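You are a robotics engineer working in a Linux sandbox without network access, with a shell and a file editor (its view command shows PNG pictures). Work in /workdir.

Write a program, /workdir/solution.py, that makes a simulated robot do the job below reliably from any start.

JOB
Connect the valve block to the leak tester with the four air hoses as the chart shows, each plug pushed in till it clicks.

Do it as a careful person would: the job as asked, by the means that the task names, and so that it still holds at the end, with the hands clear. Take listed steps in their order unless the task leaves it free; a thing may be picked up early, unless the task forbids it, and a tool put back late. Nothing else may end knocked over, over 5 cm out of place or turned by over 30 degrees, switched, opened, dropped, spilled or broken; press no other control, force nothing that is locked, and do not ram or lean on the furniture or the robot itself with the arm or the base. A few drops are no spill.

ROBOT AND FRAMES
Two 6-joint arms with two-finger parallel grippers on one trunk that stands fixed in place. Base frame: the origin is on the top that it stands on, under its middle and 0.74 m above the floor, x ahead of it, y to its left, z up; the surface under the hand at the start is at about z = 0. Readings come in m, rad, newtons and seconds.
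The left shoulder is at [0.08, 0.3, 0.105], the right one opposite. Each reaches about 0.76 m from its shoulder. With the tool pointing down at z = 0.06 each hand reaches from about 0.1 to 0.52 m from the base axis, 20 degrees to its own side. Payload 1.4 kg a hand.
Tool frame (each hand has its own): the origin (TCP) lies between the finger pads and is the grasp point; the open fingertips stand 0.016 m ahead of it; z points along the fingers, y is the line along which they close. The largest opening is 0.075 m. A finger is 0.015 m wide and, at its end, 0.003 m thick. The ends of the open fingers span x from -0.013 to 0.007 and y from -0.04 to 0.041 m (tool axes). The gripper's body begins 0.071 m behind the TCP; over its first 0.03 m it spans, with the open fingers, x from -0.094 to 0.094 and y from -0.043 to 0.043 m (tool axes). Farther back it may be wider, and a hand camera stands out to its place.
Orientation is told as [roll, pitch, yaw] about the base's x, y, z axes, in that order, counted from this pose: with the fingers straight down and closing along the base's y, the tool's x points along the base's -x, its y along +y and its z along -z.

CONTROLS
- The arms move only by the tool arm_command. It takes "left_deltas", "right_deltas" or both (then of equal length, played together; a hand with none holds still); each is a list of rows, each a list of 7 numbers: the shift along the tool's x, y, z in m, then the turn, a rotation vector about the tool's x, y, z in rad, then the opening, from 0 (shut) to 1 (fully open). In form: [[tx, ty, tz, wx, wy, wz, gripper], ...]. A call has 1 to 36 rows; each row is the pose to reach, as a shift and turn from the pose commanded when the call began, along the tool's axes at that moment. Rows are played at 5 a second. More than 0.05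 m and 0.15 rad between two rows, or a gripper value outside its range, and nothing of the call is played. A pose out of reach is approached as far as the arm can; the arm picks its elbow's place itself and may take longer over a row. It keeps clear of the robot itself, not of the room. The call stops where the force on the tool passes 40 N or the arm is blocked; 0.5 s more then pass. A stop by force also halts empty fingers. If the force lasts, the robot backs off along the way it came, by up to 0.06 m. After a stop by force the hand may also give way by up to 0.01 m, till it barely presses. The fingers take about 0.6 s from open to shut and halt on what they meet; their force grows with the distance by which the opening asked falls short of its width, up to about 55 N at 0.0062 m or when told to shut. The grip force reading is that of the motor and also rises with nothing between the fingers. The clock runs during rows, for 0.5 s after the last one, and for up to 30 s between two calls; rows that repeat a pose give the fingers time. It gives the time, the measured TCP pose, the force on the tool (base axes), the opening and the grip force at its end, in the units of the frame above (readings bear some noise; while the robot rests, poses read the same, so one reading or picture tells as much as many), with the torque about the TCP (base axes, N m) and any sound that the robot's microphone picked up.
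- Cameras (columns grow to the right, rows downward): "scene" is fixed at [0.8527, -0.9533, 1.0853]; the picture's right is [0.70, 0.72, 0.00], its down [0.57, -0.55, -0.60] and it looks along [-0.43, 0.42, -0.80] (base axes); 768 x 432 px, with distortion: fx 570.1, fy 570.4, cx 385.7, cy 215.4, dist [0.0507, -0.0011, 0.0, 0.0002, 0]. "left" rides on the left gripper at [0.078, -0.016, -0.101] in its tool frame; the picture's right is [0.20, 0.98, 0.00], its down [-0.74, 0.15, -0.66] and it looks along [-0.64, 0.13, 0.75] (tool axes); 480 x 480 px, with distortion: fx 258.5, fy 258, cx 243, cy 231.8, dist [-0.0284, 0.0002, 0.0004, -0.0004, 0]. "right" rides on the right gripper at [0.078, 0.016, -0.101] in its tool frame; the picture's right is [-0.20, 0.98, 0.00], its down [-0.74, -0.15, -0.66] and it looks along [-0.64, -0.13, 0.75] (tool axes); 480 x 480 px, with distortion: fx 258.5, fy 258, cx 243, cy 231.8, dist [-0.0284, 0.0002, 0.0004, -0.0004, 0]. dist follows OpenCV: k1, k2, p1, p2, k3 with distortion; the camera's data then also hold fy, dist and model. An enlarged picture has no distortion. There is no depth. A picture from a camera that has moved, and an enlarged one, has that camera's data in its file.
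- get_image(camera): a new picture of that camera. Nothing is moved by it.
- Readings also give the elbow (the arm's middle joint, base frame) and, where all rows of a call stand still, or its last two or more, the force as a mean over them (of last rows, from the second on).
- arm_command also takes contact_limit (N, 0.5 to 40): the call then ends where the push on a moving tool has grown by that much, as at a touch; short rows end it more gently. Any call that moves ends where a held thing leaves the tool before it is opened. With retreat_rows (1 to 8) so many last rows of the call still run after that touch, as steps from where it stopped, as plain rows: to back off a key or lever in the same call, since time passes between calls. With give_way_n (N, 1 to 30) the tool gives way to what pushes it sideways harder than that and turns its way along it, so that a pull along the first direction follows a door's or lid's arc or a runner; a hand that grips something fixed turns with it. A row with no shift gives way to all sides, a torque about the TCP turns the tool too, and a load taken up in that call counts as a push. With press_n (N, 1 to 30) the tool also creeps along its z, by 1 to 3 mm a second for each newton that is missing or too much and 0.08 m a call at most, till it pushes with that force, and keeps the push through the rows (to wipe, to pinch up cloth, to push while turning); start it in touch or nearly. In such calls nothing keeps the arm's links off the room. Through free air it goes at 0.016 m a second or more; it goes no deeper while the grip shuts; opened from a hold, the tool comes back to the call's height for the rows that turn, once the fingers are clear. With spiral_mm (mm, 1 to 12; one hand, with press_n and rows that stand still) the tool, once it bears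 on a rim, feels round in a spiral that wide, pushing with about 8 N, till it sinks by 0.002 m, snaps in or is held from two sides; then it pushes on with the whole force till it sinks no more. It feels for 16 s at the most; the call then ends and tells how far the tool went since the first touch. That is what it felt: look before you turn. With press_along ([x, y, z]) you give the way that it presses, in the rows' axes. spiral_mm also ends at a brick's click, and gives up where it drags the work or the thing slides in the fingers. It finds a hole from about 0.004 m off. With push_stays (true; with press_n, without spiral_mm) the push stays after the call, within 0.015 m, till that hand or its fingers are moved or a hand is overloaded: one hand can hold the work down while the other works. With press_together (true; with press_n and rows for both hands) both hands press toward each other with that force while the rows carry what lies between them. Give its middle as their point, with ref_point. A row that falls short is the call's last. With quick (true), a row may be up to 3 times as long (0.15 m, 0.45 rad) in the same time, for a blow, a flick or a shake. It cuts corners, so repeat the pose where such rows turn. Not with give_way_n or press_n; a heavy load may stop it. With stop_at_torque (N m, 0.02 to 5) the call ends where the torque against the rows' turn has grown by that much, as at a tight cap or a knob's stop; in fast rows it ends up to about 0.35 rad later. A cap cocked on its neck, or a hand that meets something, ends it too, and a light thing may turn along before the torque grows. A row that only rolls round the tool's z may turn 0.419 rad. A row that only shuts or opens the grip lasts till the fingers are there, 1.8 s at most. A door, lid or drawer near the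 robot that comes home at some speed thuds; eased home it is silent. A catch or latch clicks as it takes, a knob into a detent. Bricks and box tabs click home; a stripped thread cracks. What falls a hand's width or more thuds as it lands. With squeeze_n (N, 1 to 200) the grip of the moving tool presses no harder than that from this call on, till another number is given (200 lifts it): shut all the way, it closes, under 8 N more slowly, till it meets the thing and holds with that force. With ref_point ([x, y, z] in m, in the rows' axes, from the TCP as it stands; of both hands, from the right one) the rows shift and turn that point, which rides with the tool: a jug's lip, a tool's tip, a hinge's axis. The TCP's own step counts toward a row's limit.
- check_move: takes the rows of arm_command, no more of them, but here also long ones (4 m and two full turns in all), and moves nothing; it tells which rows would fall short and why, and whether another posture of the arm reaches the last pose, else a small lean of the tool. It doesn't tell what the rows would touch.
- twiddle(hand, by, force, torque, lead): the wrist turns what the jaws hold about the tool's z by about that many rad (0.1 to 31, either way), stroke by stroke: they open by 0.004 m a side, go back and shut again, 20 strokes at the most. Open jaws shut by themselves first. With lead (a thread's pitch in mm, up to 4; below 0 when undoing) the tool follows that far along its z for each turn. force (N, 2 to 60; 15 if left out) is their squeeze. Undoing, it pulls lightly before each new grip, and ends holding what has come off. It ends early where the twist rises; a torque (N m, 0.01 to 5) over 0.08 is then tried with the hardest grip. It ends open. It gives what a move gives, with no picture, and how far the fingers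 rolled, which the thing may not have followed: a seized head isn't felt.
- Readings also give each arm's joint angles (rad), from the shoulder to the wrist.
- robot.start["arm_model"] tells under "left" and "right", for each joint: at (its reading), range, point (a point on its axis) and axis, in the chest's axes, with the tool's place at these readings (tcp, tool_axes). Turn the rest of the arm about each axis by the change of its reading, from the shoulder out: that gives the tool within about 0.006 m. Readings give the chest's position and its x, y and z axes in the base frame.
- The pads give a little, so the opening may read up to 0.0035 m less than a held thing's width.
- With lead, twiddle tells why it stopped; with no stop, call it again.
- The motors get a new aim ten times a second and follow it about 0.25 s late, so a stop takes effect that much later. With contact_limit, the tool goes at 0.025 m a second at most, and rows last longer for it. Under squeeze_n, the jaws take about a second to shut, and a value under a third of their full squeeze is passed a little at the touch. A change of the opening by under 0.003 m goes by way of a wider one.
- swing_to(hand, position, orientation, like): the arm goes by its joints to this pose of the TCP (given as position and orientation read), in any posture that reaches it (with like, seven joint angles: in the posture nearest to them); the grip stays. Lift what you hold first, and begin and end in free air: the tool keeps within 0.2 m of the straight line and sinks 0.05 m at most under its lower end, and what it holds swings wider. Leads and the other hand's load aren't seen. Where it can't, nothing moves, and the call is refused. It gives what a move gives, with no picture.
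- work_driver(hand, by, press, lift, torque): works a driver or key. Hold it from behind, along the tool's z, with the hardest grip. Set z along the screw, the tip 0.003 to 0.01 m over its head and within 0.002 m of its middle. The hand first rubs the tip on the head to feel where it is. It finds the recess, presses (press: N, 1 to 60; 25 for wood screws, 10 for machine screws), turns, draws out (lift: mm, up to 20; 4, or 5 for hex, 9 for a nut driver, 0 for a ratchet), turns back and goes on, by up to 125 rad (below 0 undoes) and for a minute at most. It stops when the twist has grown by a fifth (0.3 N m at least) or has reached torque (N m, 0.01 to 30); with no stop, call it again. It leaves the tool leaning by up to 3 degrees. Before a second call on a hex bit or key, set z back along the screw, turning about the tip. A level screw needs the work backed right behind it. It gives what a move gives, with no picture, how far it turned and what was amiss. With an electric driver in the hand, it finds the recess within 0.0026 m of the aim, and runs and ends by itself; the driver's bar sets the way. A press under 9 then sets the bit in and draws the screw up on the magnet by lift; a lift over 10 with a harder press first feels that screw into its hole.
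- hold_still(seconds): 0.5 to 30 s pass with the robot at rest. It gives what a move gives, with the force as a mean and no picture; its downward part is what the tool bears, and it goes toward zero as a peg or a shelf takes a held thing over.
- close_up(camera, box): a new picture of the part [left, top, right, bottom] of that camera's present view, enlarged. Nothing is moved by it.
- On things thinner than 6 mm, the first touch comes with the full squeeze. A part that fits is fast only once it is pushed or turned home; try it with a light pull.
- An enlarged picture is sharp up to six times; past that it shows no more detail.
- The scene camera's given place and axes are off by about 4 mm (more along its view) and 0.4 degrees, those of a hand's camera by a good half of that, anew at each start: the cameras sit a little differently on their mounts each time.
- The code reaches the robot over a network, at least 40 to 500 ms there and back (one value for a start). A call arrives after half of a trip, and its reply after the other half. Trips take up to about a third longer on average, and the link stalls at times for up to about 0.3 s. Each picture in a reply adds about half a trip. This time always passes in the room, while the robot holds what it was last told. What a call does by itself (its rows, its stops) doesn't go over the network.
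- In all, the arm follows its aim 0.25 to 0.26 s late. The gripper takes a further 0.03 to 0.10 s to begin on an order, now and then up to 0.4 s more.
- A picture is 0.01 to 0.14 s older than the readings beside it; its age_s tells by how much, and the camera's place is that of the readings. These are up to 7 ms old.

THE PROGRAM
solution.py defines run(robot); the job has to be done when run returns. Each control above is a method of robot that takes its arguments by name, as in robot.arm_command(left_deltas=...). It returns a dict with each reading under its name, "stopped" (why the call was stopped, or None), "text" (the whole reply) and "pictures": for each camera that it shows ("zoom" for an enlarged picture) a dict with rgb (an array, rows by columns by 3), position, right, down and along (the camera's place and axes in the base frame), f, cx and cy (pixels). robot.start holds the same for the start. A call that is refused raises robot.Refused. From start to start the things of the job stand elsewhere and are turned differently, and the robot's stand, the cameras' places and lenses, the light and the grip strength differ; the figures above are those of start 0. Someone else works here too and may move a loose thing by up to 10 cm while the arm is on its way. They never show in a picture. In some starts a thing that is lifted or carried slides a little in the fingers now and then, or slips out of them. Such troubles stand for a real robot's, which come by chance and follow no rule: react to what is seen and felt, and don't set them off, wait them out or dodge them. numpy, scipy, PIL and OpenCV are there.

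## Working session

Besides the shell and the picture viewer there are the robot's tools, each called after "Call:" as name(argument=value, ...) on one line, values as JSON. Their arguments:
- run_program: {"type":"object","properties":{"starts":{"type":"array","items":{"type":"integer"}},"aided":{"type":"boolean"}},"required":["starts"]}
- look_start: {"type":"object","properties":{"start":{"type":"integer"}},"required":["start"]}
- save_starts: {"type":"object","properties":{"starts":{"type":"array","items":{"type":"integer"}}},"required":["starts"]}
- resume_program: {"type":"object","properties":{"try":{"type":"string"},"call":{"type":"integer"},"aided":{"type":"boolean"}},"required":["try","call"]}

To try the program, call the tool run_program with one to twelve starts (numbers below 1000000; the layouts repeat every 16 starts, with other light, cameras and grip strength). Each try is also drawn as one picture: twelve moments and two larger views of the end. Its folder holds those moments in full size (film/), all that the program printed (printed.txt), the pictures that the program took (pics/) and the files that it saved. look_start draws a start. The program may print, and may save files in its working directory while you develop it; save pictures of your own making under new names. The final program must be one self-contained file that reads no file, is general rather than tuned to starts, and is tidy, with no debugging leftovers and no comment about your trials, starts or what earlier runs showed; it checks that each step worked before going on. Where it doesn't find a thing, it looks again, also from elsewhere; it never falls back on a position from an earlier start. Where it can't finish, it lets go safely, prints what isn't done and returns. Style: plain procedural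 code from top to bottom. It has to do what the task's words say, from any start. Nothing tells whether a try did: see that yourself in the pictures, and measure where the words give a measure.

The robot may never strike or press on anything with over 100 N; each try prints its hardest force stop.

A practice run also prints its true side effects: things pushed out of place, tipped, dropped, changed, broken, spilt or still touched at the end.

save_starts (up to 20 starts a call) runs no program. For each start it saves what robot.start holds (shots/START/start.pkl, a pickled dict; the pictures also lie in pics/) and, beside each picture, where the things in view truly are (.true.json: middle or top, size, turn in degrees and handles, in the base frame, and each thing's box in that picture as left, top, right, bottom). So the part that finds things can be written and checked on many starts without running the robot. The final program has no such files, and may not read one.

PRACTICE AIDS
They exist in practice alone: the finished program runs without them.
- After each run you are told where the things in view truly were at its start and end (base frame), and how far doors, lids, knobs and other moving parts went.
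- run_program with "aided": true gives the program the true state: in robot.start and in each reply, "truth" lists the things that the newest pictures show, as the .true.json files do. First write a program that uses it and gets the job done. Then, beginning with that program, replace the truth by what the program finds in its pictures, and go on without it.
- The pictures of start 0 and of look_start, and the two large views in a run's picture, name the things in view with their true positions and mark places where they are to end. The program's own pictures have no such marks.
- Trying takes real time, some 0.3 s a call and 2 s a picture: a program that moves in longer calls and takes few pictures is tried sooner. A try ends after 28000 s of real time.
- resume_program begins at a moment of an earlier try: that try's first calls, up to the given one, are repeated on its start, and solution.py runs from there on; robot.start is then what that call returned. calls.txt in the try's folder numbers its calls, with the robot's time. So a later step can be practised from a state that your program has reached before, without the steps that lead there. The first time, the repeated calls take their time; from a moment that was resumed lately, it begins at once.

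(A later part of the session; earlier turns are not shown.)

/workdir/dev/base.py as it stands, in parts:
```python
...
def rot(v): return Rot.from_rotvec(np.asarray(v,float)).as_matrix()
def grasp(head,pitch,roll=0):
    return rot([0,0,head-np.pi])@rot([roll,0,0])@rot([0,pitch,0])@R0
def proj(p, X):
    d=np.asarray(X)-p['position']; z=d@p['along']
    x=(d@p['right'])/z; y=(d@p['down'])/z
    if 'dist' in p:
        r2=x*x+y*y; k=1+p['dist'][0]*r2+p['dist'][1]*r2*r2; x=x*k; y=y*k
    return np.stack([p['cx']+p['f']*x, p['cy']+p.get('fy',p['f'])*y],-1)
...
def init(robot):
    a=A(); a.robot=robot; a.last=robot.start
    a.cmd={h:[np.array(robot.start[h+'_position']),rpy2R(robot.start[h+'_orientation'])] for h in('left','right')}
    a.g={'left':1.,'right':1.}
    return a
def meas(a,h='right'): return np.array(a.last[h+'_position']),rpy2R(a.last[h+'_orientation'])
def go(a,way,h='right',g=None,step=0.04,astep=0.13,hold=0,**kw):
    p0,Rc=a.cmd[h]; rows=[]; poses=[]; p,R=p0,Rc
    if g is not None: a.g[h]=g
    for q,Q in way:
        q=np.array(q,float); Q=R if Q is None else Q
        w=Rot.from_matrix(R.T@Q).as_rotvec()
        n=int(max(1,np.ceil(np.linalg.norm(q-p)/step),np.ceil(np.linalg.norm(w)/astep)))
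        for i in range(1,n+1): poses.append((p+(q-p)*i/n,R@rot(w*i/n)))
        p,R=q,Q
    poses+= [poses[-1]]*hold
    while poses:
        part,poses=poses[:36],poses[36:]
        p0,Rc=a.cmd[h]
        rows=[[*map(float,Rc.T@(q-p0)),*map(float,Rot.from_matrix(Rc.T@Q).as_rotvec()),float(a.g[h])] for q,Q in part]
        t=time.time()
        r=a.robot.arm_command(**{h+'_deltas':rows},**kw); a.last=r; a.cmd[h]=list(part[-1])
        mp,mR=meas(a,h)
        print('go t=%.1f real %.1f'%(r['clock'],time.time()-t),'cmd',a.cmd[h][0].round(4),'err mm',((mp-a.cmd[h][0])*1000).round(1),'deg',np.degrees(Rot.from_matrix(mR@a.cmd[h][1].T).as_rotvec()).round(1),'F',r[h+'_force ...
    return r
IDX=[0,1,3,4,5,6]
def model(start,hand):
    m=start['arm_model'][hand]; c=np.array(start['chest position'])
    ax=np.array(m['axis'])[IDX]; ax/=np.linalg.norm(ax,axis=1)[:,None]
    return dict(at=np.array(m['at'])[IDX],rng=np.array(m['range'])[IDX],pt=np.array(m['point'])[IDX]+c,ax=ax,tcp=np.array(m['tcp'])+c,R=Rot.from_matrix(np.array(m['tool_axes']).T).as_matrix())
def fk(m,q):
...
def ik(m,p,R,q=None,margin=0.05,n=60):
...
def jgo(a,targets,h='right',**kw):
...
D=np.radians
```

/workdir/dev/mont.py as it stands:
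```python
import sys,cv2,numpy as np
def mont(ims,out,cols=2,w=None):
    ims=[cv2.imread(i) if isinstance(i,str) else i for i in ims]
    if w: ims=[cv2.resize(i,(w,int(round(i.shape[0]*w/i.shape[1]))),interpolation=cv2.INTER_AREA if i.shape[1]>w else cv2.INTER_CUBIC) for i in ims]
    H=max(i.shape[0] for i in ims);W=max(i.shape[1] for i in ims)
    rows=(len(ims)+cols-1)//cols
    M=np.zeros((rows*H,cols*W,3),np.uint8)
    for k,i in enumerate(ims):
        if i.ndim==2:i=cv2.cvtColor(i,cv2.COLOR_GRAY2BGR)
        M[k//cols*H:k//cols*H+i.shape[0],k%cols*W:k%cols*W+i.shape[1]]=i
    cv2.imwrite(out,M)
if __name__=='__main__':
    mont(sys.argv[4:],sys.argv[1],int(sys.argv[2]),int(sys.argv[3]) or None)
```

View /workdir/view/a.png

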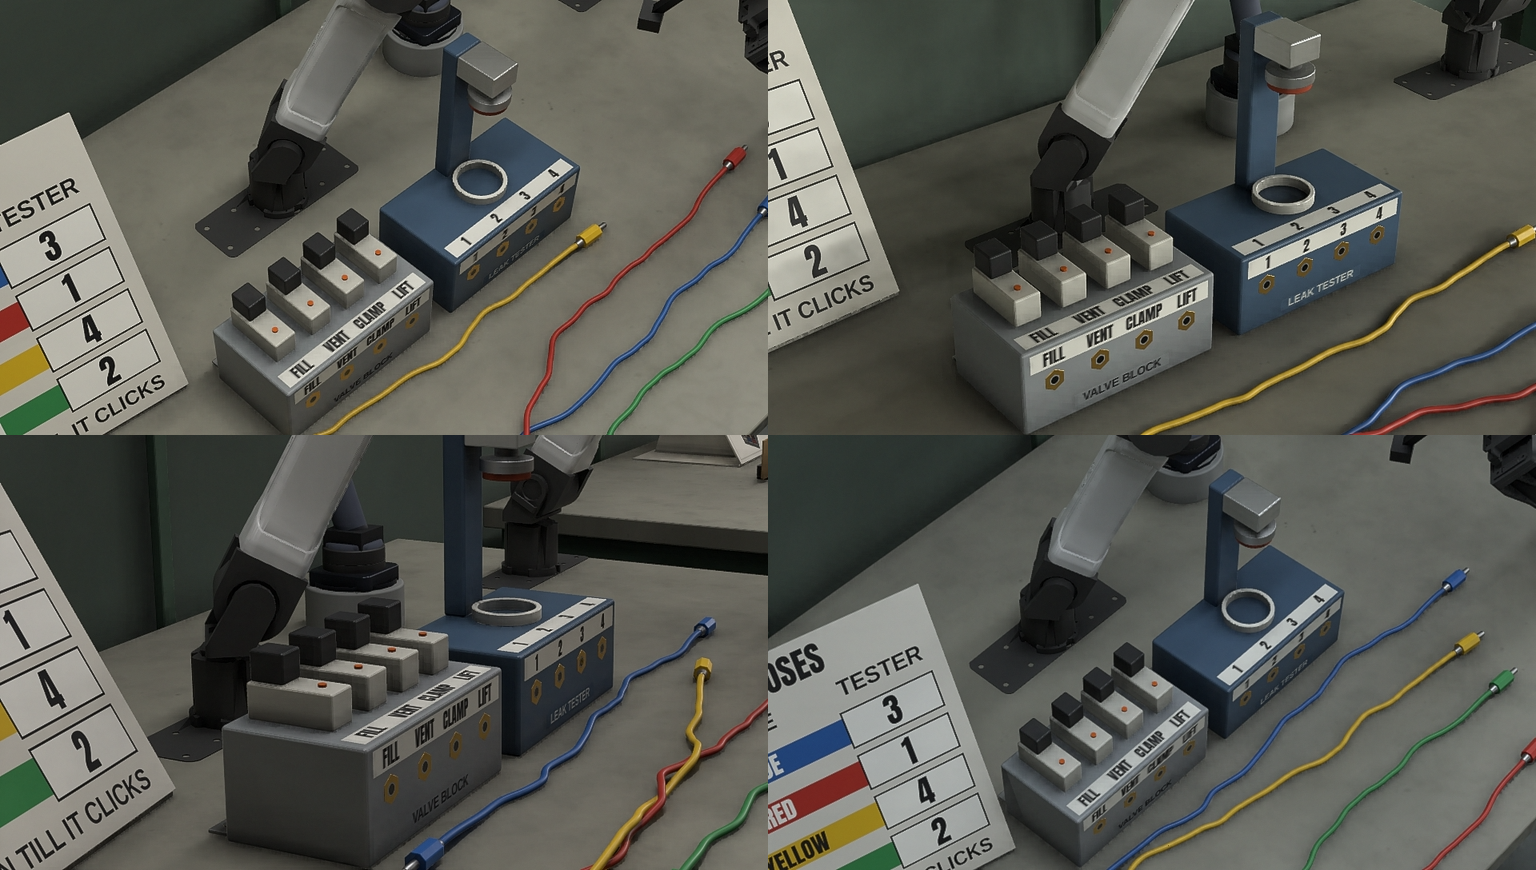

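```bash
cd /workdir; cat > dev/t1.py <<'EOF'
import pickle,cv2,numpy as np,sys
sys.path.insert(0,'dev')
from mont import mont
from base import *
from scipy.optimize import least_squares
def ray(p,uv):
    uv=np.asarray(uv,float)
    x=(uv[...,0]-p['cx'])/p['f'];y=(uv[...,1]-p['cy'])/p.get('fy',p['f'])
    d=x[...,None]*p['right']+y[...,None]*p['down']+p['along'];return d/np.linalg.norm(d,axis=-1,keepdims=True)
obs={}
ims=[]
for i in (0,2,3,5):
    o=pickle.load(open(f'runs/004_start{i}/out.pkl','rb'))
    p=o['both']; hsv=cv2.cvtColor(p['rgb'],cv2.COLOR_RGB2HSV)
    m=((hsv[...,0]>=14)&(hsv[...,0]<=26)&(hsv[...,1]>100)&(hsv[...,2]>30)).astype(np.uint8)
    m=cv2.morphologyEx(m,cv2.MORPH_CLOSE,np.ones((5,5)))
    cs,_=cv2.findContours(m,cv2.RETR_EXTERNAL,cv2.CHAIN_APPROX_NONE)
    L=[]
    for c in cs:
        M=cv2.moments(cv2.convexHull(c)); x,y,w,h=cv2.boundingRect(c)
        if 40<M['m00']<600 and w<26 and h<36 and h>=w-2: L.append((M['m10']/M['m00'],M['m01']/M['m00']))
    L=sorted(L); print(i,len(L),np.round(L,1).tolist())
    obs[i]=(p,np.array(L[:8]))
    # rectified face
    yy,zz=np.meshgrid(np.arange(-0.52,-0.1,0.0003),np.arange(0.09,-0.01,-0.0003))
    uv=proj(p,np.stack([0*yy+0.28,yy,zz],-1)).astype(np.float32)
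    ims.append(cv2.remap(p['rgb'][:,:,::-1],uv[...,0],uv[...,1],cv2.INTER_LINEAR))
for k in range(8):
    A=np.zeros((3,3));b=np.zeros(3)
    for i,(p,L) in obs.items():
        if len(L)<8: continue
        d=ray(p,L[k]);M=np.eye(3)-np.outer(d,d);A+=M;b+=M@p['position']
    X=np.linalg.solve(A,b)
    print(X.round(4),[((proj(p,X)-L[k])/p['f']*np.linalg.norm(X-p['position'])*1000).round(1).tolist() for p,L in obs.values() if len(L)==8])
mont(ims,'view/a.png',1)
EOF
python3 dev/t1.py
```

```text
0 8 [[312.5, 398.9], [346.6, 372.0], [379.6, 345.8], [411.6, 320.3], [472.8, 271.5], [502.2, 248.0], [530.8, 225.2], [558.3, 203.8]]
2 8 [[286.4, 379.3], [331.7, 358.9], [375.6, 339.2], [418.0, 320.1], [498.1, 284.1], [536.4, 267.0], [573.0, 250.4], [608.6, 234.3]]
3 8 [[390.6, 353.7], [424.1, 331.5], [455.3, 310.4], [484.0, 291.2], [535.5, 256.5], [558.9, 240.8], [580.8, 226.2], [601.3, 212.4]]
5 0 []
[ 0.3176 -0.4811  0.0458] [[4.7, -3.1], [-7.5, 0.1], [3.0, 1.9]]
[ 0.3173 -0.4348  0.0456] [[4.3, -2.9], [-7.0, 0.0], [2.9, 1.9]]
[ 0.3173 -0.3885  0.0458] [[4.2, -2.6], [-6.7, -0.2], [2.9, 1.9]]
[ 0.3169 -0.3419  0.0456] [[4.0, -2.5], [-6.4, -0.3], [2.8, 1.9]]
[ 0.3163 -0.2489  0.0454] [[3.6, -2.1], [-5.9, -0.6], [2.7, 2.0]]
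[ 0.3161 -0.2022  0.0454] [[3.5, -1.9], [-5.7, -0.8], [2.7, 2.0]]
[ 0.3157 -0.1554  0.0453] [[3.4, -1.7], [-5.4, -0.9], [2.5, 2.0]]
[ 0.3161 -0.1098  0.0457] [[3.4, -1.9], [-5.5, -0.7], [2.6, 1.9]]
```

View /workdir/view/a.png

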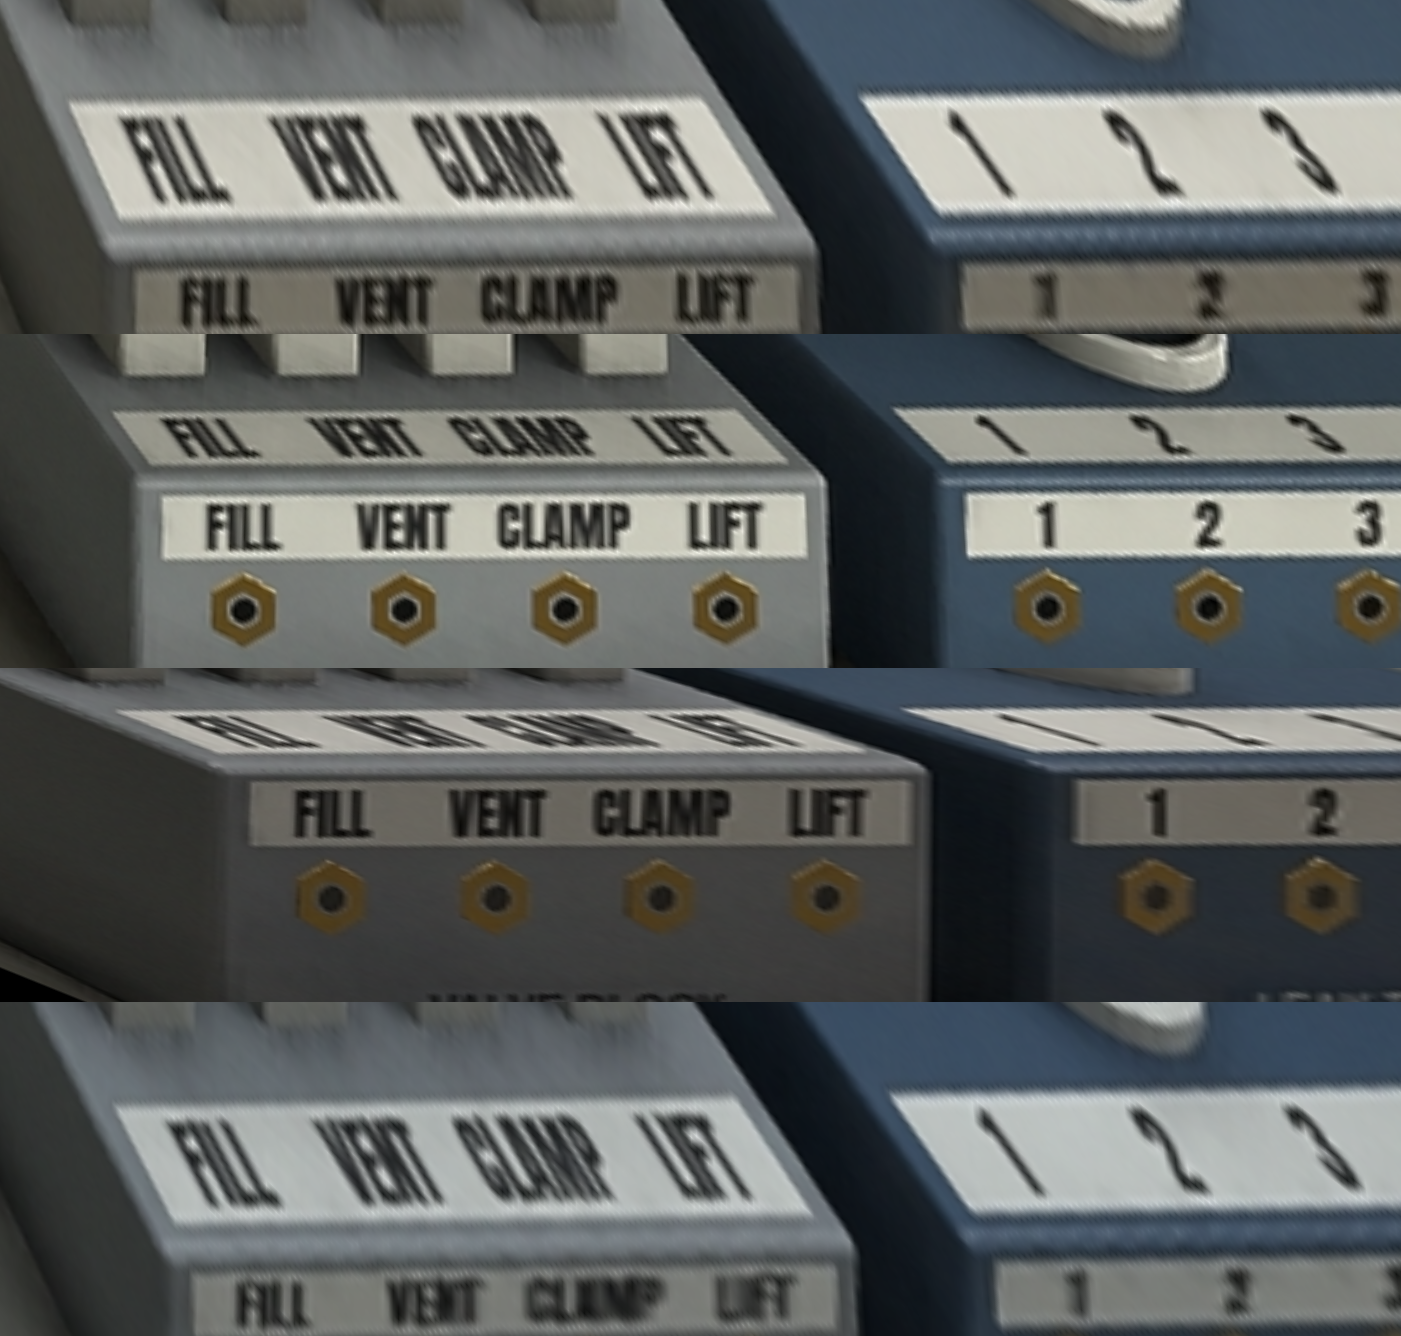

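```bash
cd /workdir
cd dev; cat >> base.py <<'EOF'
import builtins
LOG=open('log.txt','w')
def print(*a): builtins.print(*a,file=LOG,flush=True)
def settle(a,p,R,h='right',n=3,gain=0.8,**kw):
    for i in range(n):
        mp,mR=meas(a,h); cp,cR=a.cmd[h]
        e=np.array(p)-mp; w=Rot.from_matrix(R@mR.T).as_rotvec()
        print('   settle err',(e*1000).round(1),np.degrees(w).round(1))
        if np.linalg.norm(e)<0.0015 and np.linalg.norm(w)<0.02: break
        go(a,[(cp+gain*e,rot(gain*w)@cR)],h,**kw)
def snap(a,name,cam='right',box=None):
    r=a.robot.get_image(camera=cam) if box is None else a.robot.close_up(camera=cam,box=box)
    p=list(r['pictures'].values())[0]
    pickle.dump(dict(pic=p,read={k:v for k,v in a.last.items() if k not in('pictures',)},truth=r.get('truth')),open(name+'.pkl','wb'))
    cv2.imwrite(name+'.png',p['rgb'][:,:,::-1]); return p
def szoom(a,name,X,w=128):
    s=a.robot.start['pictures']['scene']; u,v=proj(s,X)
    return snap(a,name,'scene',[float(u-w/2),float(v-w*9/32),float(u+w/2),float(v+w*9/32)])
EOF
cat > e3.py <<'EOF'
def run(robot):
    a=init(robot)
    p,R=meas(a)
    T=[t for t in robot.start['truth'] if t['name']=='blue hose plug']; c=np.array(min(T,key=lambda t:t['centre'][1])['centre'])
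    snap(a,'a0')
    G=grasp(D(-95),D(18))
    jgo(a,[([0.3,-0.6,0.16],grasp(np.pi-.7,D(-10))),(c+[0,0,0.06],G)],g=0.5)
    settle(a,c+[0,0,0.06],G)
    snap(a,'a1'); szoom(a,'s1',c+[0,0,0.03])
    snap(a,'a1z',box=[150,150,330,330])
    cp,cR=a.cmd['right']
    go(a,[(cp-[0,0,0.035],cR)])
    snap(a,'a2'); szoom(a,'s2',c)
    cp,cR=a.cmd['right']
    r=go(a,[(cp-[0,0,0.03],cR)],step=0.005,contact_limit=5); print(r['text'])
    snap(a,'a3'); szoom(a,'s3',c)
    r=robot.arm_command(right_deltas=[[0,0,0,0,0,0,0]]); a.last=r; a.g['right']=0; print(r['text'])
    snap(a,'a4'); szoom(a,'s4',c)
    r=robot.arm_command(right_deltas=[[0,0,-0.03,0,0,0,0],[0,0,-0.06,0,0,0,0]]); a.last=r; print(r['text'])
    snap(a,'a5'); szoom(a,'s5',c+[0,0,0.05])
    a.cmd['right']=list(meas(a))
    G=grasp(np.pi,D(18))
    go(a,[([0.37,-0.48,0.05],G)])
    settle(a,[0.37,-0.48,0.05],G)
    snap(a,'a6'); szoom(a,'s6',[0.34,-0.48,0.05])
    go(a,[(a.cmd['right'][0]+[-0.015,0,0],None)])
    snap(a,'a7'); szoom(a,'s7',[0.34,-0.48,0.05])
    snap(a,'sc','scene')
EOF
cat base.py e3.py > ../solution.py
```

```text
(no output)
```

Call:
run_program(starts=[0], aided=true)

```text
start 0: the program ran to its end; ended at 23 s after 29 calls; force stops 0; side effects: blue hose a is still touched; picture: runs/005_start0/film.png
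truly, at the start (base frame, m): blue air hose middle [0.467, -0.223, 0.004]; blue hose plug middle [0.424, -0.528, 0.008], turned 178.0 degrees; blue hose plug middle [0.462, 0.086, 0.008], turned -157.0 degrees; red air hose middle [0.433, -0.186, 0.005]; red hose plug middle [0.512, -0.483, 0.008], turned 41.0 degrees; red hose plug middle [0.392, 0.119, 0.008], turned -171.0 degrees; yellow air hose middle [0.335, -0.406, 0.004]; yellow hose plug middle [0.319, -0.715, 0.008], turned -179.0 degrees; yellow hose plug middle [0.35, -0.096, 0.008], turned -180.0 degrees; green air hose middle [0.529, -0.272, 0.004]; green hose plug middle [0.52, -0.582, 0.008], turned -165.0 degrees; green hose plug middle [0.535, 0.038, 0.008], turned -164.0 degrees; hose chart middle [0.072, -0.74, 0.133], turned 83.0 degrees
truly, at the end (base frame, m): blue air hose middle [0.471, -0.248, 0.007]; blue hose plug middle [0.363, -0.48, 0.027], turned 34.0 degrees; blue hose plug middle [0.464, 0.058, 0.008], turned -5.0 degrees; red air hose middle [0.442, -0.185, 0.006]; red hose plug middle [0.513, -0.486, 0.008], turned 32.0 degrees; red hose plug middle [0.391, 0.12, 0.008], turned -176.0 degrees; yellow air hose middle [0.335, -0.406, 0.004]; yellow hose plug middle [0.319, -0.715, 0.008], turned -179.0 degrees; yellow hose plug middle [0.35, -0.096, 0.008], turned -180.0 degrees; green air hose middle [0.529, -0.272, 0.004]; green hose plug middle [0.52, -0.582, 0.008], turned -167.0 degrees; green hose plug middle [0.535, 0.038, 0.008], turned -164.0 degrees; hose chart middle [0.072, -0.74, 0.133], turned 83.0 degrees
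```

```bash
cd /workdir; R=$(ls -d runs/*|tail -1); grep -v "^left\|^chest\|elbow" $R/log.txt; python3 dev/mont.py view/a.png 4 400 $R/a[1-7].png $R/a1z.png; python3 dev/mont.py view/b.png 3 520 $R/s[2-7].png
```

```text
go t=7.5 real 4.2 cmd [ 0.424 -0.528  0.068] err mm [ 0.1 -0.2  6.6] deg [ 1.  -1.3 -1.6] F [1.4, 0.0, 1.2] open 0.0382 0.0 None []
   dq mrad [ -8.  -9. -21.  21. -22.  25.] fk-meas [-0.4  0.   0. ]
   settle err [-0.1  0.2 -6.6] [-1.   1.3  1.6]
go t=8.3 real 1.3 cmd [ 0.4239 -0.5278  0.0627] err mm [-1.  -0.7  7.3] deg [ 0.8 -1.3 -1.5] F [1.5, -0.8, 0.6] open 0.0382 0.0 None []
   settle err [ 1.1  0.5 -2. ] [-0.   0.3  0.2]
go t=9.1 real 0.5 cmd [ 0.4248 -0.5274  0.0611] err mm [-0.2 -1.2  8.8] deg [ 0.7 -1.7 -1.1] F [-0.9, 0.0, 1.5] open 0.0382 0.0 None []
   settle err [-0.6  0.6 -1.9] [ 0.1  0.5 -0.4]
go t=9.9 real 0.5 cmd [ 0.4243 -0.527   0.0596] err mm [ 0.2 -1.3  8.8] deg [ 0.4 -1.6 -0.8] F [-0.8, -0.8, 0.5] open 0.0382 0.2 None []
go t=11.1 real 0.6 cmd [ 0.4243 -0.527   0.0246] err mm [-4.8  0.3  5.1] deg [ 1.   0.3 -0.7] F [0.3, 0.2, 0.0] open 0.0382 0.0 None []
go t=13.5 real 1.2 cmd [ 0.4243 -0.527  -0.0054] err mm [ 1.  -1.9 24.2] deg [-0.8 -0.9 -0.5] F [-0.6, -0.2, 0.0] open 0.0382 0.1 stopped in row 6 (right hand): the force on the tool changed by as much as was asked; the commanded pose now lies on the row's line, as far along as the tool got []
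clock: 13.5
right_position: [0.4253, -0.5289, 0.0188]
right_orientation: [0.011, 0.342, 1.499]
right_force: [-0.6, -0.2, 0.0]
right_torque: [0.06, 0.0, -0.02]
right_opening: 0.0382
right_grasp_force: 0.1
right_joint angles: [-0.34, 0.546, 0.0, 1.656, 0.855, 1.902, -1.852]
right joints allow a turn about the tool's z of: [4.014, -0.175]
stopped in row 6 (right hand): the force on the tool changed by as much as was asked; the commanded pose now lies on the row's line, as far along as the tool got
clock: 14.9
right_position: [0.4241, -0.5286, 0.0186]
right_orientation: [0.014, 0.34, 1.501]
right_force: [-1.6, -0.6, 0.2]
right_mean force: [-1.45, -0.1, 0.15]
right_torque: [-0.05, 0.01, 0.01]
right_opening: 0.0141
right_grasp_force: 54.9
right_joint angles: [-0.34, 0.546, 0.0, 1.656, 0.86, 1.902, -1.852]
right joints allow a turn about the tool's z of: [4.014, -0.175]
clock: 16.2
right_position: [0.4275, -0.5136, 0.065]
right_orientation: [0.032, 0.335, 1.525]
right_force: [0.1, -1.3, -1.2]
right_torque: [-0.01, 0.0, 0.03]
right_opening: 0.0141
right_grasp_force: 55.8
right_joint angles: [-0.302, 0.494, 0.0, 1.541, 1.051, 1.902, -1.831]
right joints allow a turn about the tool's z of: [4.014, -0.175]
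go t=19.2 real 6.7 cmd [ 0.37 -0.48  0.05] err mm [ 9.3 -0.2 14.8] deg [-0.  -0.5 15.5] F [-4.6, 2.2, -0.9] open 0.014 55.0 None []
   settle err [ -9.3   0.2 -14.8] [  0.    0.5 -15.5]
go t=20.2 real 3.3 cmd [ 0.3626 -0.4798  0.0382] err mm [ 8.1 -2.6 11.2] deg [-0.1 -0.2 16.5] F [-5.1, 1.3, -1.8] open 0.014 55.3 None []
   settle err [-0.7  2.4  0.6] [ 0.1 -0.2 -4. ]
go t=21.1 real 3.1 cmd [ 0.362  -0.4779  0.0386] err mm [ 8.6 -1.3 10.3] deg [-0.3 -0.5 15.8] F [-0.9, 1.4, 0.0] open 0.014 55.3 None []
   settle err [-0.6 -0.8  1.1] [ 0.1  0.3 -0.2]
go t=22.2 real 2.4 cmd [ 0.347  -0.4779  0.0386] err mm [ 8.3 -1.   2.5] deg [ 1.3  1.8 14.6] F [4.3, -2.3, 0.5] open 0.014 55.6 None []
```

View /workdir/view/a.png

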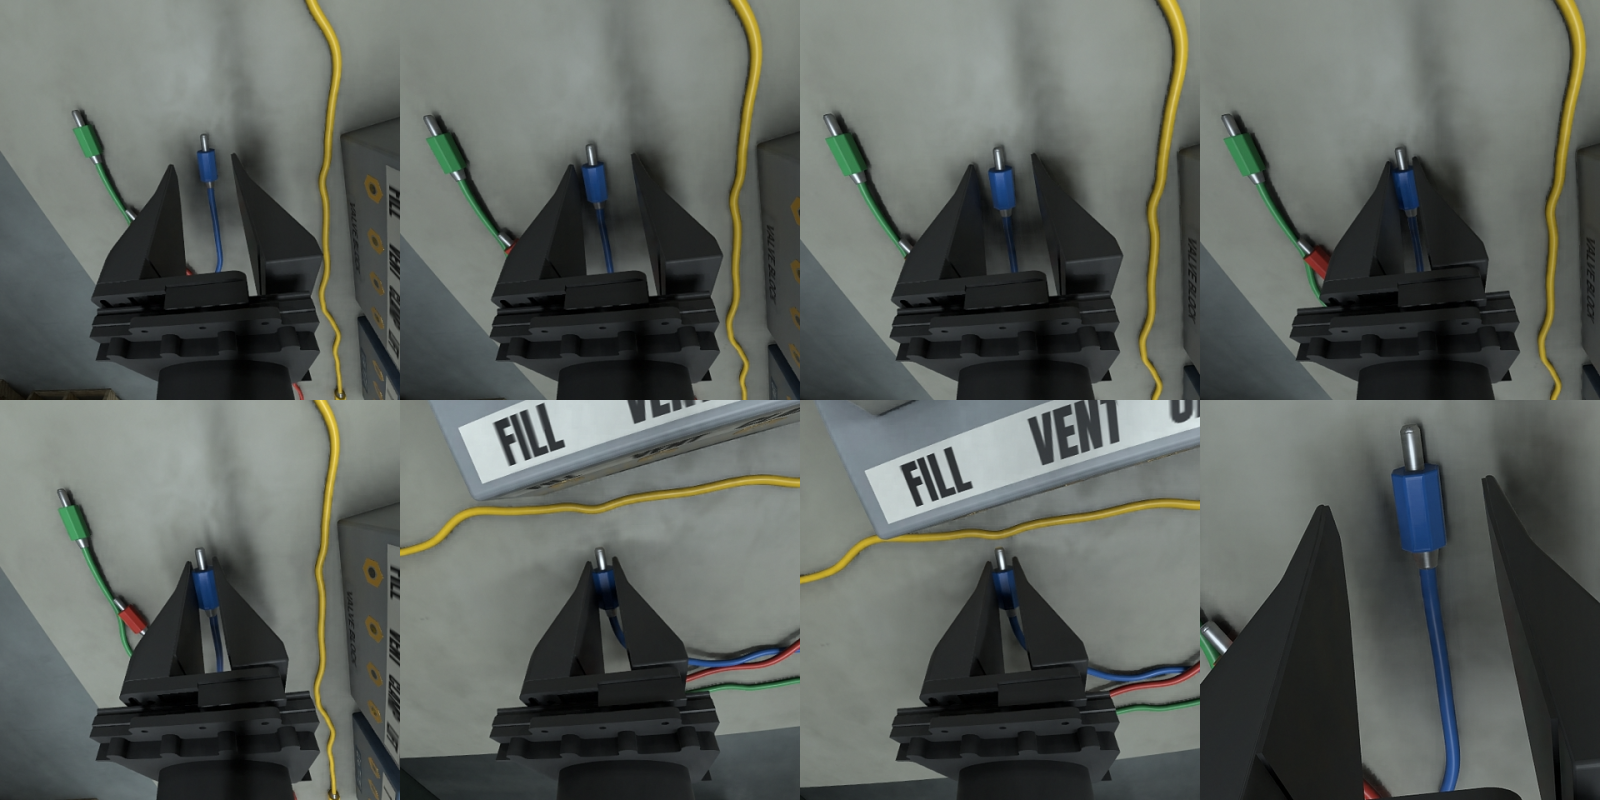

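View /workdir/view/b.png

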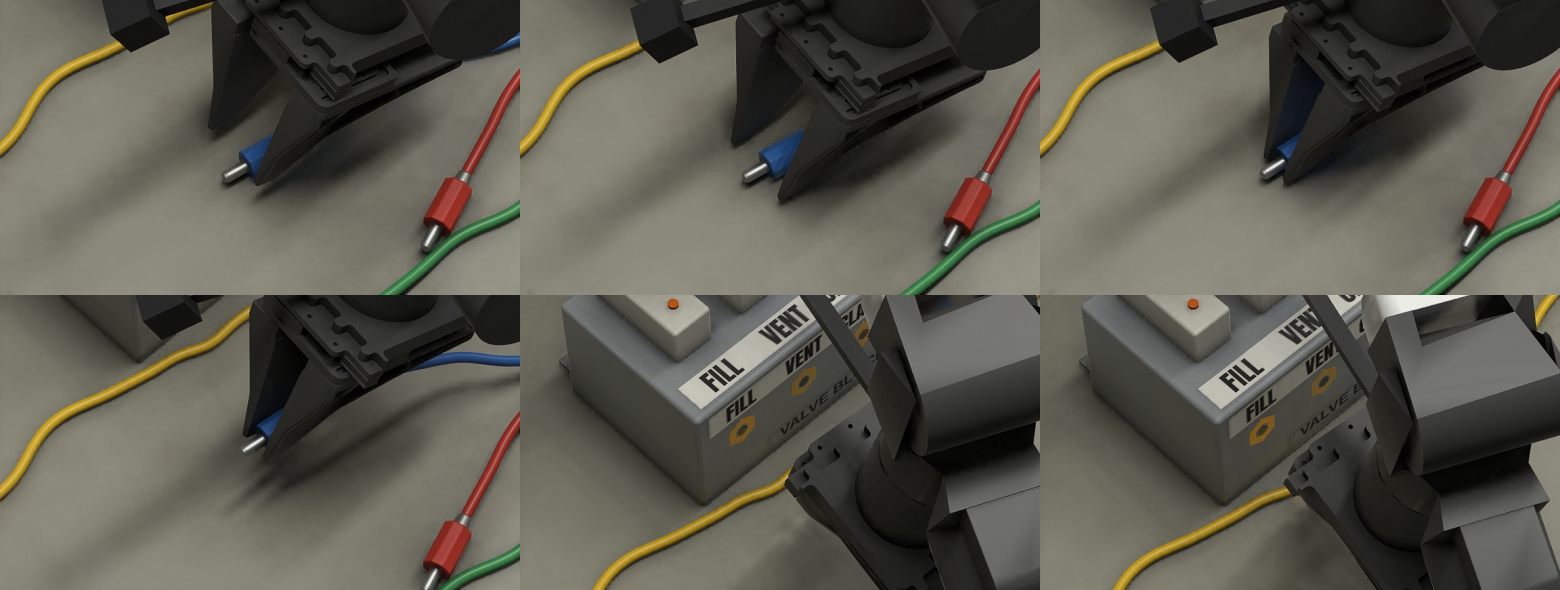

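```bash
cd /workdir/dev; python3 - <<'EOF'
s=open('base.py').read()
s=s.replace("r['stopped'],list(r['pictures']))","r['stopped'],[l for l in r['text'].split('\\n') if not l.startswith(('left','right_','chest','clock','right joints'))])")
open('base.py','w').write(s)
EOF
cat > e4.py <<'EOF'
def run(robot):
    a=init(robot); m=model(robot.start,'right')
    p,R=meas(a)
    G=grasp(np.pi,D(15))
    pre=([([0.3,-0.6,0.16],grasp(np.pi-.7,D(-10)))] if p[1]<-0.5 else [])
    jgo(a,pre+[([0.40,-0.42,0.1],grasp(np.pi,0)),([0.355,-0.42,0.055],G)],g=0.2)
    q0,_=ik(m,*a.cmd['right'])
    rec=[]
    def at(q,**kw):
        p,R=fk(m,q)[:2]; r=go(a,[(p,R)],**kw); rec.append((q.copy(),np.array(r['right_joint angles'])[IDX],r['right_position'],r['right_orientation'],r['right_force']))
    amp=np.array([.04,.04,.05,.06,.06,.06])
    k=0
    for j in ([0,5],[1,4],[2],[3]):
        for f in (.33,.66,1,.66,.33,0,-.33,-.66,-1,-.66,-.33,0):
            q=q0.copy(); q[j]+=amp[j]*f*(1 if j[0]!=1 else -1); at(q)
            if f in (1,-1,0): snap(a,'p%02d'%k); k+=1
    pickle.dump(rec,open('rec.pkl','wb'))
    for y in (-0.47,-0.38,-0.34,-0.245,-0.2,-0.155,-0.11):
        go(a,[([0.355,y,0.055],G)]); snap(a,'q%02d'%k); k+=1
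EOF
cat base.py e4.py > ../solution.py
```

```text
(no output)
```

Call:
run_program(starts=[6])

```text
start 6: the program ran to its end; ended at 50 s after 79 calls; force stops 0; side effects: none; picture: runs/006_start6/film.png
truly, at the start (base frame, m): blue air hose middle [0.461, -0.236, 0.004]; blue hose plug middle [0.441, -0.546, 0.008], turned -180.0 degrees; blue hose plug middle [0.482, 0.073, 0.008], turned -177.0 degrees; red air hose middle [0.566, -0.395, 0.004]; red hose plug middle [0.555, -0.705, 0.008], turned 179.0 degrees; red hose plug middle [0.58, -0.086, 0.008], turned 180.0 degrees; yellow air hose middle [0.383, -0.409, 0.008]; yellow hose plug middle [0.414, -0.717, 0.008], turned -172.0 degrees; yellow hose plug middle [0.374, -0.098, 0.008], turned 1.0 degrees; green air hose middle [0.395, -0.388, 0.004]; green hose plug middle [0.335, -0.691, 0.008], turned 175.0 degrees; green hose plug middle [0.434, -0.08, 0.008], turned -169.0 degrees
truly, at the end (base frame, m): blue air hose middle [0.461, -0.236, 0.004]; blue hose plug middle [0.441, -0.546, 0.008], turned -180.0 degrees; blue hose plug middle [0.482, 0.073, 0.008], turned -177.0 degrees; red air hose middle [0.566, -0.395, 0.004]; red hose plug middle [0.555, -0.705, 0.008], turned 179.0 degrees; red hose plug middle [0.58, -0.086, 0.008], turned 180.0 degrees; yellow air hose middle [0.383, -0.409, 0.008]; yellow hose plug middle [0.414, -0.717, 0.008], turned -172.0 degrees; yellow hose plug middle [0.374, -0.098, 0.008], turned 1.0 degrees; green air hose middle [0.395, -0.388, 0.004]; green hose plug middle [0.335, -0.691, 0.008], turned 175.0 degrees; green hose plug middle [0.434, -0.08, 0.008], turned -169.0 degrees
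```

```bash
cd /workdir; R=$(ls -d runs/*|tail -1); grep -v "None \[\]" $R/log.txt|head; python3 dev/mont.py view/a.png 4 400 $R/p02.png $R/q*.png; python3 - <<EOF
import pickle,numpy as np
rec=pickle.load(open('$R/rec.pkl','rb'))
qc=np.array([r[0] for r in rec]);q=np.array([r[1] for r in rec]);q0=qc[5]
for n,js in enumerate(([0,5],[1,4],[2],[3])):
  for j in js:
    s=slice(12*n,12*n+12)
    print(j,'cmd',((qc[s,j]-q0[j])*1000).round().astype(int));print('  act',((q[s,j]-q0[j])*1000).round().astype(int))
print(((q-qc)*1000).round()[[0,11,23,35,47]])
EOF
```

```text
   dq mrad [  3. -11. -15. -13. -22.  12.] fk-meas [-0.6  0.  -0.4]
go t=49.8 real 1.3 cmd [ 0.355 -0.11   0.055] err mm [ 16.1 -25.9  20.4] deg [ 1.2 -4.4 -3. ] F [0.8, -1.1, 0.1] open 0.0157 0.1 stopped in row 2 (right hand): the arm was blocked (upper arm on something outside); the commanded pose is now the measured one ['the right upper arm leant on something, up to 52 N', 'hardest press of base, trunk or arm so far: 51 N', 'stops so far: 1', 'stopped in row 2 (right hand): the arm was blocked (upper arm on something outside); the commanded pose is now the measured one']
0 cmd [ 13  26  40  26  13   0 -13 -26 -40 -26 -13   0]
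  act [  8  19  31  27  21   7  -6 -20 -30 -27 -21 -11]
5 cmd [ 20  40  60  40  20   0 -20 -40 -60 -40 -20   0]
  act [ 14  21  38  42  35  14  -3 -19 -40 -42 -38 -24]
1 cmd [-13 -26 -40 -26 -13   0  13  26  40  26  13   0]
  act [-11 -11 -13 -13 -11 -11 -10   4  17  18  17  17]
4 cmd [-20 -40 -60 -40 -20   0  20  40  60  40  20   0]
  act [-12 -28 -45 -47 -38 -15   4  21  44  46  35  16]
2 cmd [ 16  33  50  33  16   0 -16 -33 -50 -33 -16   0]
  act [  7  25  42  42  37  21   6 -13 -29 -31 -29 -13]
3 cmd [ 20  40  60  40  20   0 -20 -40 -60 -40 -20   0]
  act [  3  24  43  47  36  20   1 -21 -42 -44 -35 -21]
[[ -5. -11. -13. -11. -14.  -5.]
 [-11. -11.  -6.  -9. -10. -24.]
 [ -6.  17.  -5.  -9.  16. -10.]
 [ -4.  15. -13.  -7.   6. -10.]
 [ -4.  13.  -3. -21.   6. -10.]]
```

View /workdir/view/a.png

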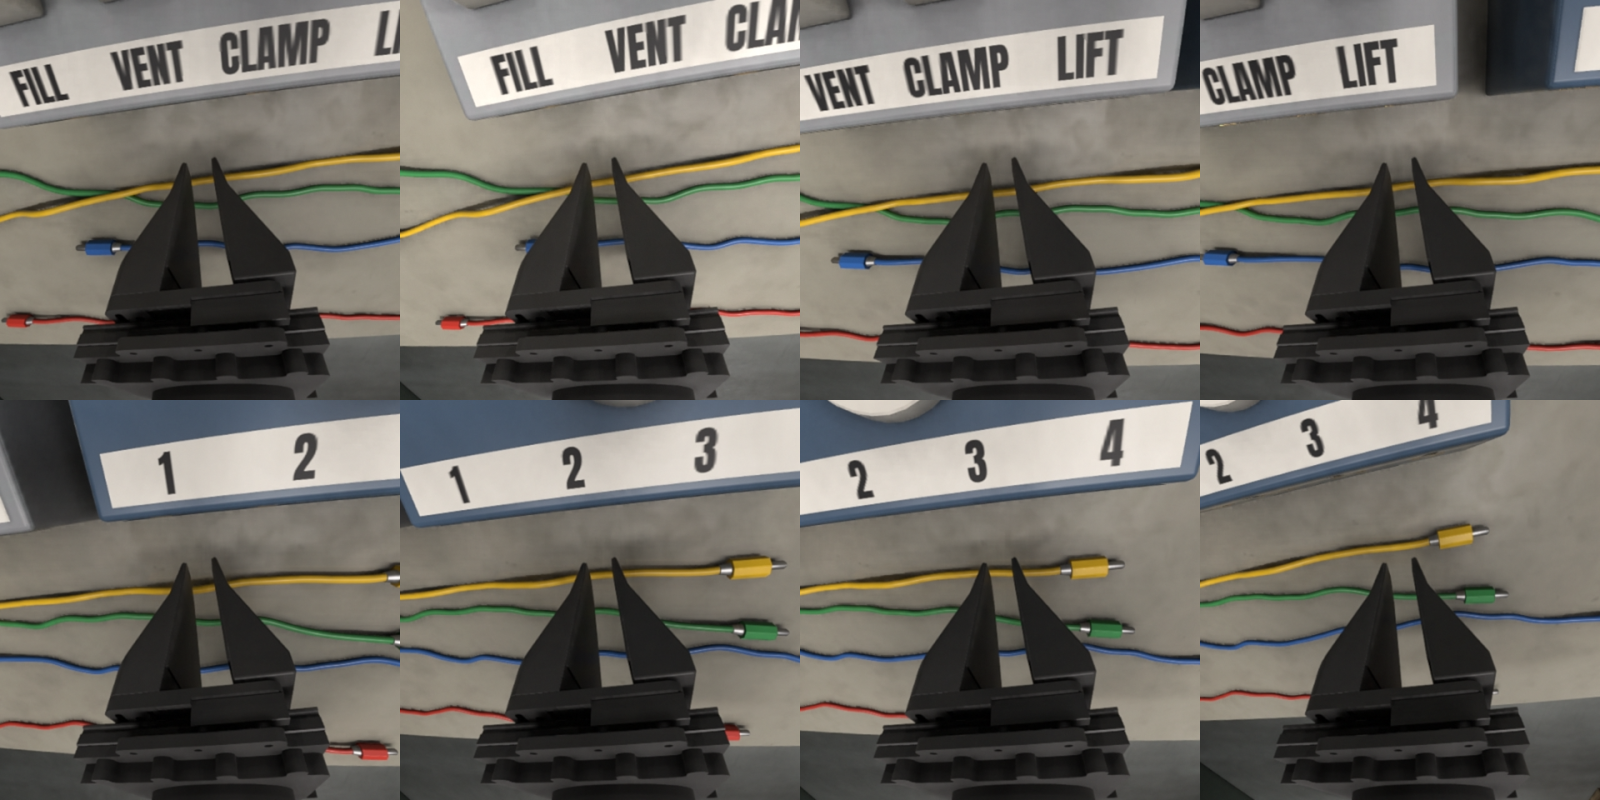

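```bash
cd /workdir
cat > dev/t2.py <<'EOF'
import pickle,cv2,numpy as np,sys,os
os.chdir('/workdir/dev');sys.path.insert(0,'.')
from mont import mont
from base import *
from builtins import print
from scipy.optimize import least_squares
os.chdir('..')
def rect(p,O,U,V,nu,nv,res):
    a,b=np.meshgrid((np.arange(nu)+.5)*res,(np.arange(nv)+.5)*res)
    uv=proj(p,np.array(O)+a[...,None]*np.array(U)+b[...,None]*np.array(V)).astype(np.float32)
    return cv2.remap(p['rgb'],uv[...,0],uv[...,1],cv2.INTER_CUBIC)
def hexes(p):
    f=p['rgb'].astype(np.float32); f=cv2.GaussianBlur(f,(0,0),0.8)
    sc=(f[...,0]-f[...,2])/(f.sum(2)+20)
    m=((sc>0.13)&(f[...,1]>0.6*f[...,0])).astype(np.uint8)
    cs,_=cv2.findContours(cv2.morphologyEx(m,cv2.MORPH_CLOSE,np.ones((3,3))),cv2.RETR_EXTERNAL,cv2.CHAIN_APPROX_NONE)
    L=[]
    for c in cs:
        M=cv2.moments(cv2.convexHull(c))
        if M['m00']>30: L.append((M['m10']/M['m00'],M['m01']/M['m00'],M['m00']))
    return np.array(L)
S=0.047
P=np.array([[0.31,-0.29+S*k,0.04] for k in(-4,-3,-2,-1,1,2,3,4)])
views={}
for i in (0,2,3,5):
    o=pickle.load(open(f'runs/004_start{i}/out.pkl','rb'))
    p=dict(o['both']); L=hexes(p); 
    best=None
    u=proj(p,P)
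    for l in L:
        d=np.linalg.norm((u-u[0]+l[:2])[:,None]-L[None,:,:2],axis=2); c=d.min(1).sum()
        if best is None or c<best[0]: best=(c,L[d.argmin(1),:2])
    def cam(p,x):
        q=dict(p);q['position']=p['position']+x[:3];R=rot(x[3:])
        for k in('right','down','along'):q[k]=R@p[k]
        return q
    r=least_squares(lambda x:np.r_[(proj(cam(p,x),P)-best[1]).ravel()/0.2,x[3:]/0.005],np.zeros(6))
    print(i,(r.x[:3]*1000).round(1),np.degrees(r.x[3:]).round(2),(r.fun[:16]*0.2).round(1))
    views[i]={k:cam(o[k],r.x) for k in('valve','tester','both')}
pickle.dump(views,open('dev/views.pkl','wb'))
ims=[]
for i in views:
    a=np.hstack([rect(views[i][k],[0.31,y,0.09],[0,1,0],[0,0,-1],760,330,0.0003) for k,y in(('valve',-0.52),('tester',-0.292))])
    ims.append(a[:,:,::-1])
mont(ims[:3],'view/a.png',1)
EOF
python3 dev/t2.py; grep -n "go t=4[89]" runs/006_start6/log.txt | cut -c1-150; python3 -c "
import pickle
for k in (21,22): print(pickle.load(open('runs/006_start6/q%02d.pkl'%k,'rb'))['read']['right_joint angles'])"
```

```text
0 [-4.1  3.8  3.9] [-0.06 -0.   -0.22] [-0.   0.1  0.  -0.   0.1 -0.1 -0.1  0.1  0.1 -0.2 -0.2  0.2  0.1  0.2
  0.1 -0.2]
2 [ 11.3 -11.7  17.2] [-0.3   0.    0.13] [-0.2  0.2 -0.  -0.1  0.1 -0.2  0.1 -0.   0.1  0.   0.   0.  -0.   0.
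 -0.1  0. ]
3 [  5.9 -12.5   2.3] [-0.16  0.    0.03] [-0.   0.1  0.1 -0.1 -0.1  0.  -0.   0.   0.1 -0.2  0.1  0.2 -0.1  0.1
 -0.  -0. ]
5 [ -618.7   375.8 -1222.5] [ 39.79  -0.   -14.86] [-24.2  17.1  28.4 -19.8  69.3 -48.5 -74.4  52.  -25.4  17.7  -6.5   4.5
   9.6  -6.8  23.6 -16.6]
56:go t=48.3 real 0.9 cmd [ 0.355 -0.155  0.055] err mm [ 0.9 -3.2  1.3] deg [ 0.1 -1.4  1.5] F [-3.5, -2.1, -1.0] open 0.0157 0.1 None []
57:go t=49.8 real 1.3 cmd [ 0.355 -0.11   0.055] err mm [ 16.1 -25.9  20.4] deg [ 1.2 -4.4 -3. ] F [0.8, -1.1, 0.1] open 0.0157 0.1 stopped in row 2 (
[0.363, 0.613, 0.0, 1.363, 1.391, 1.492, 0.33]
[0.386, 0.63, 0.0, 1.239, 1.431, 1.473, 0.428]
```

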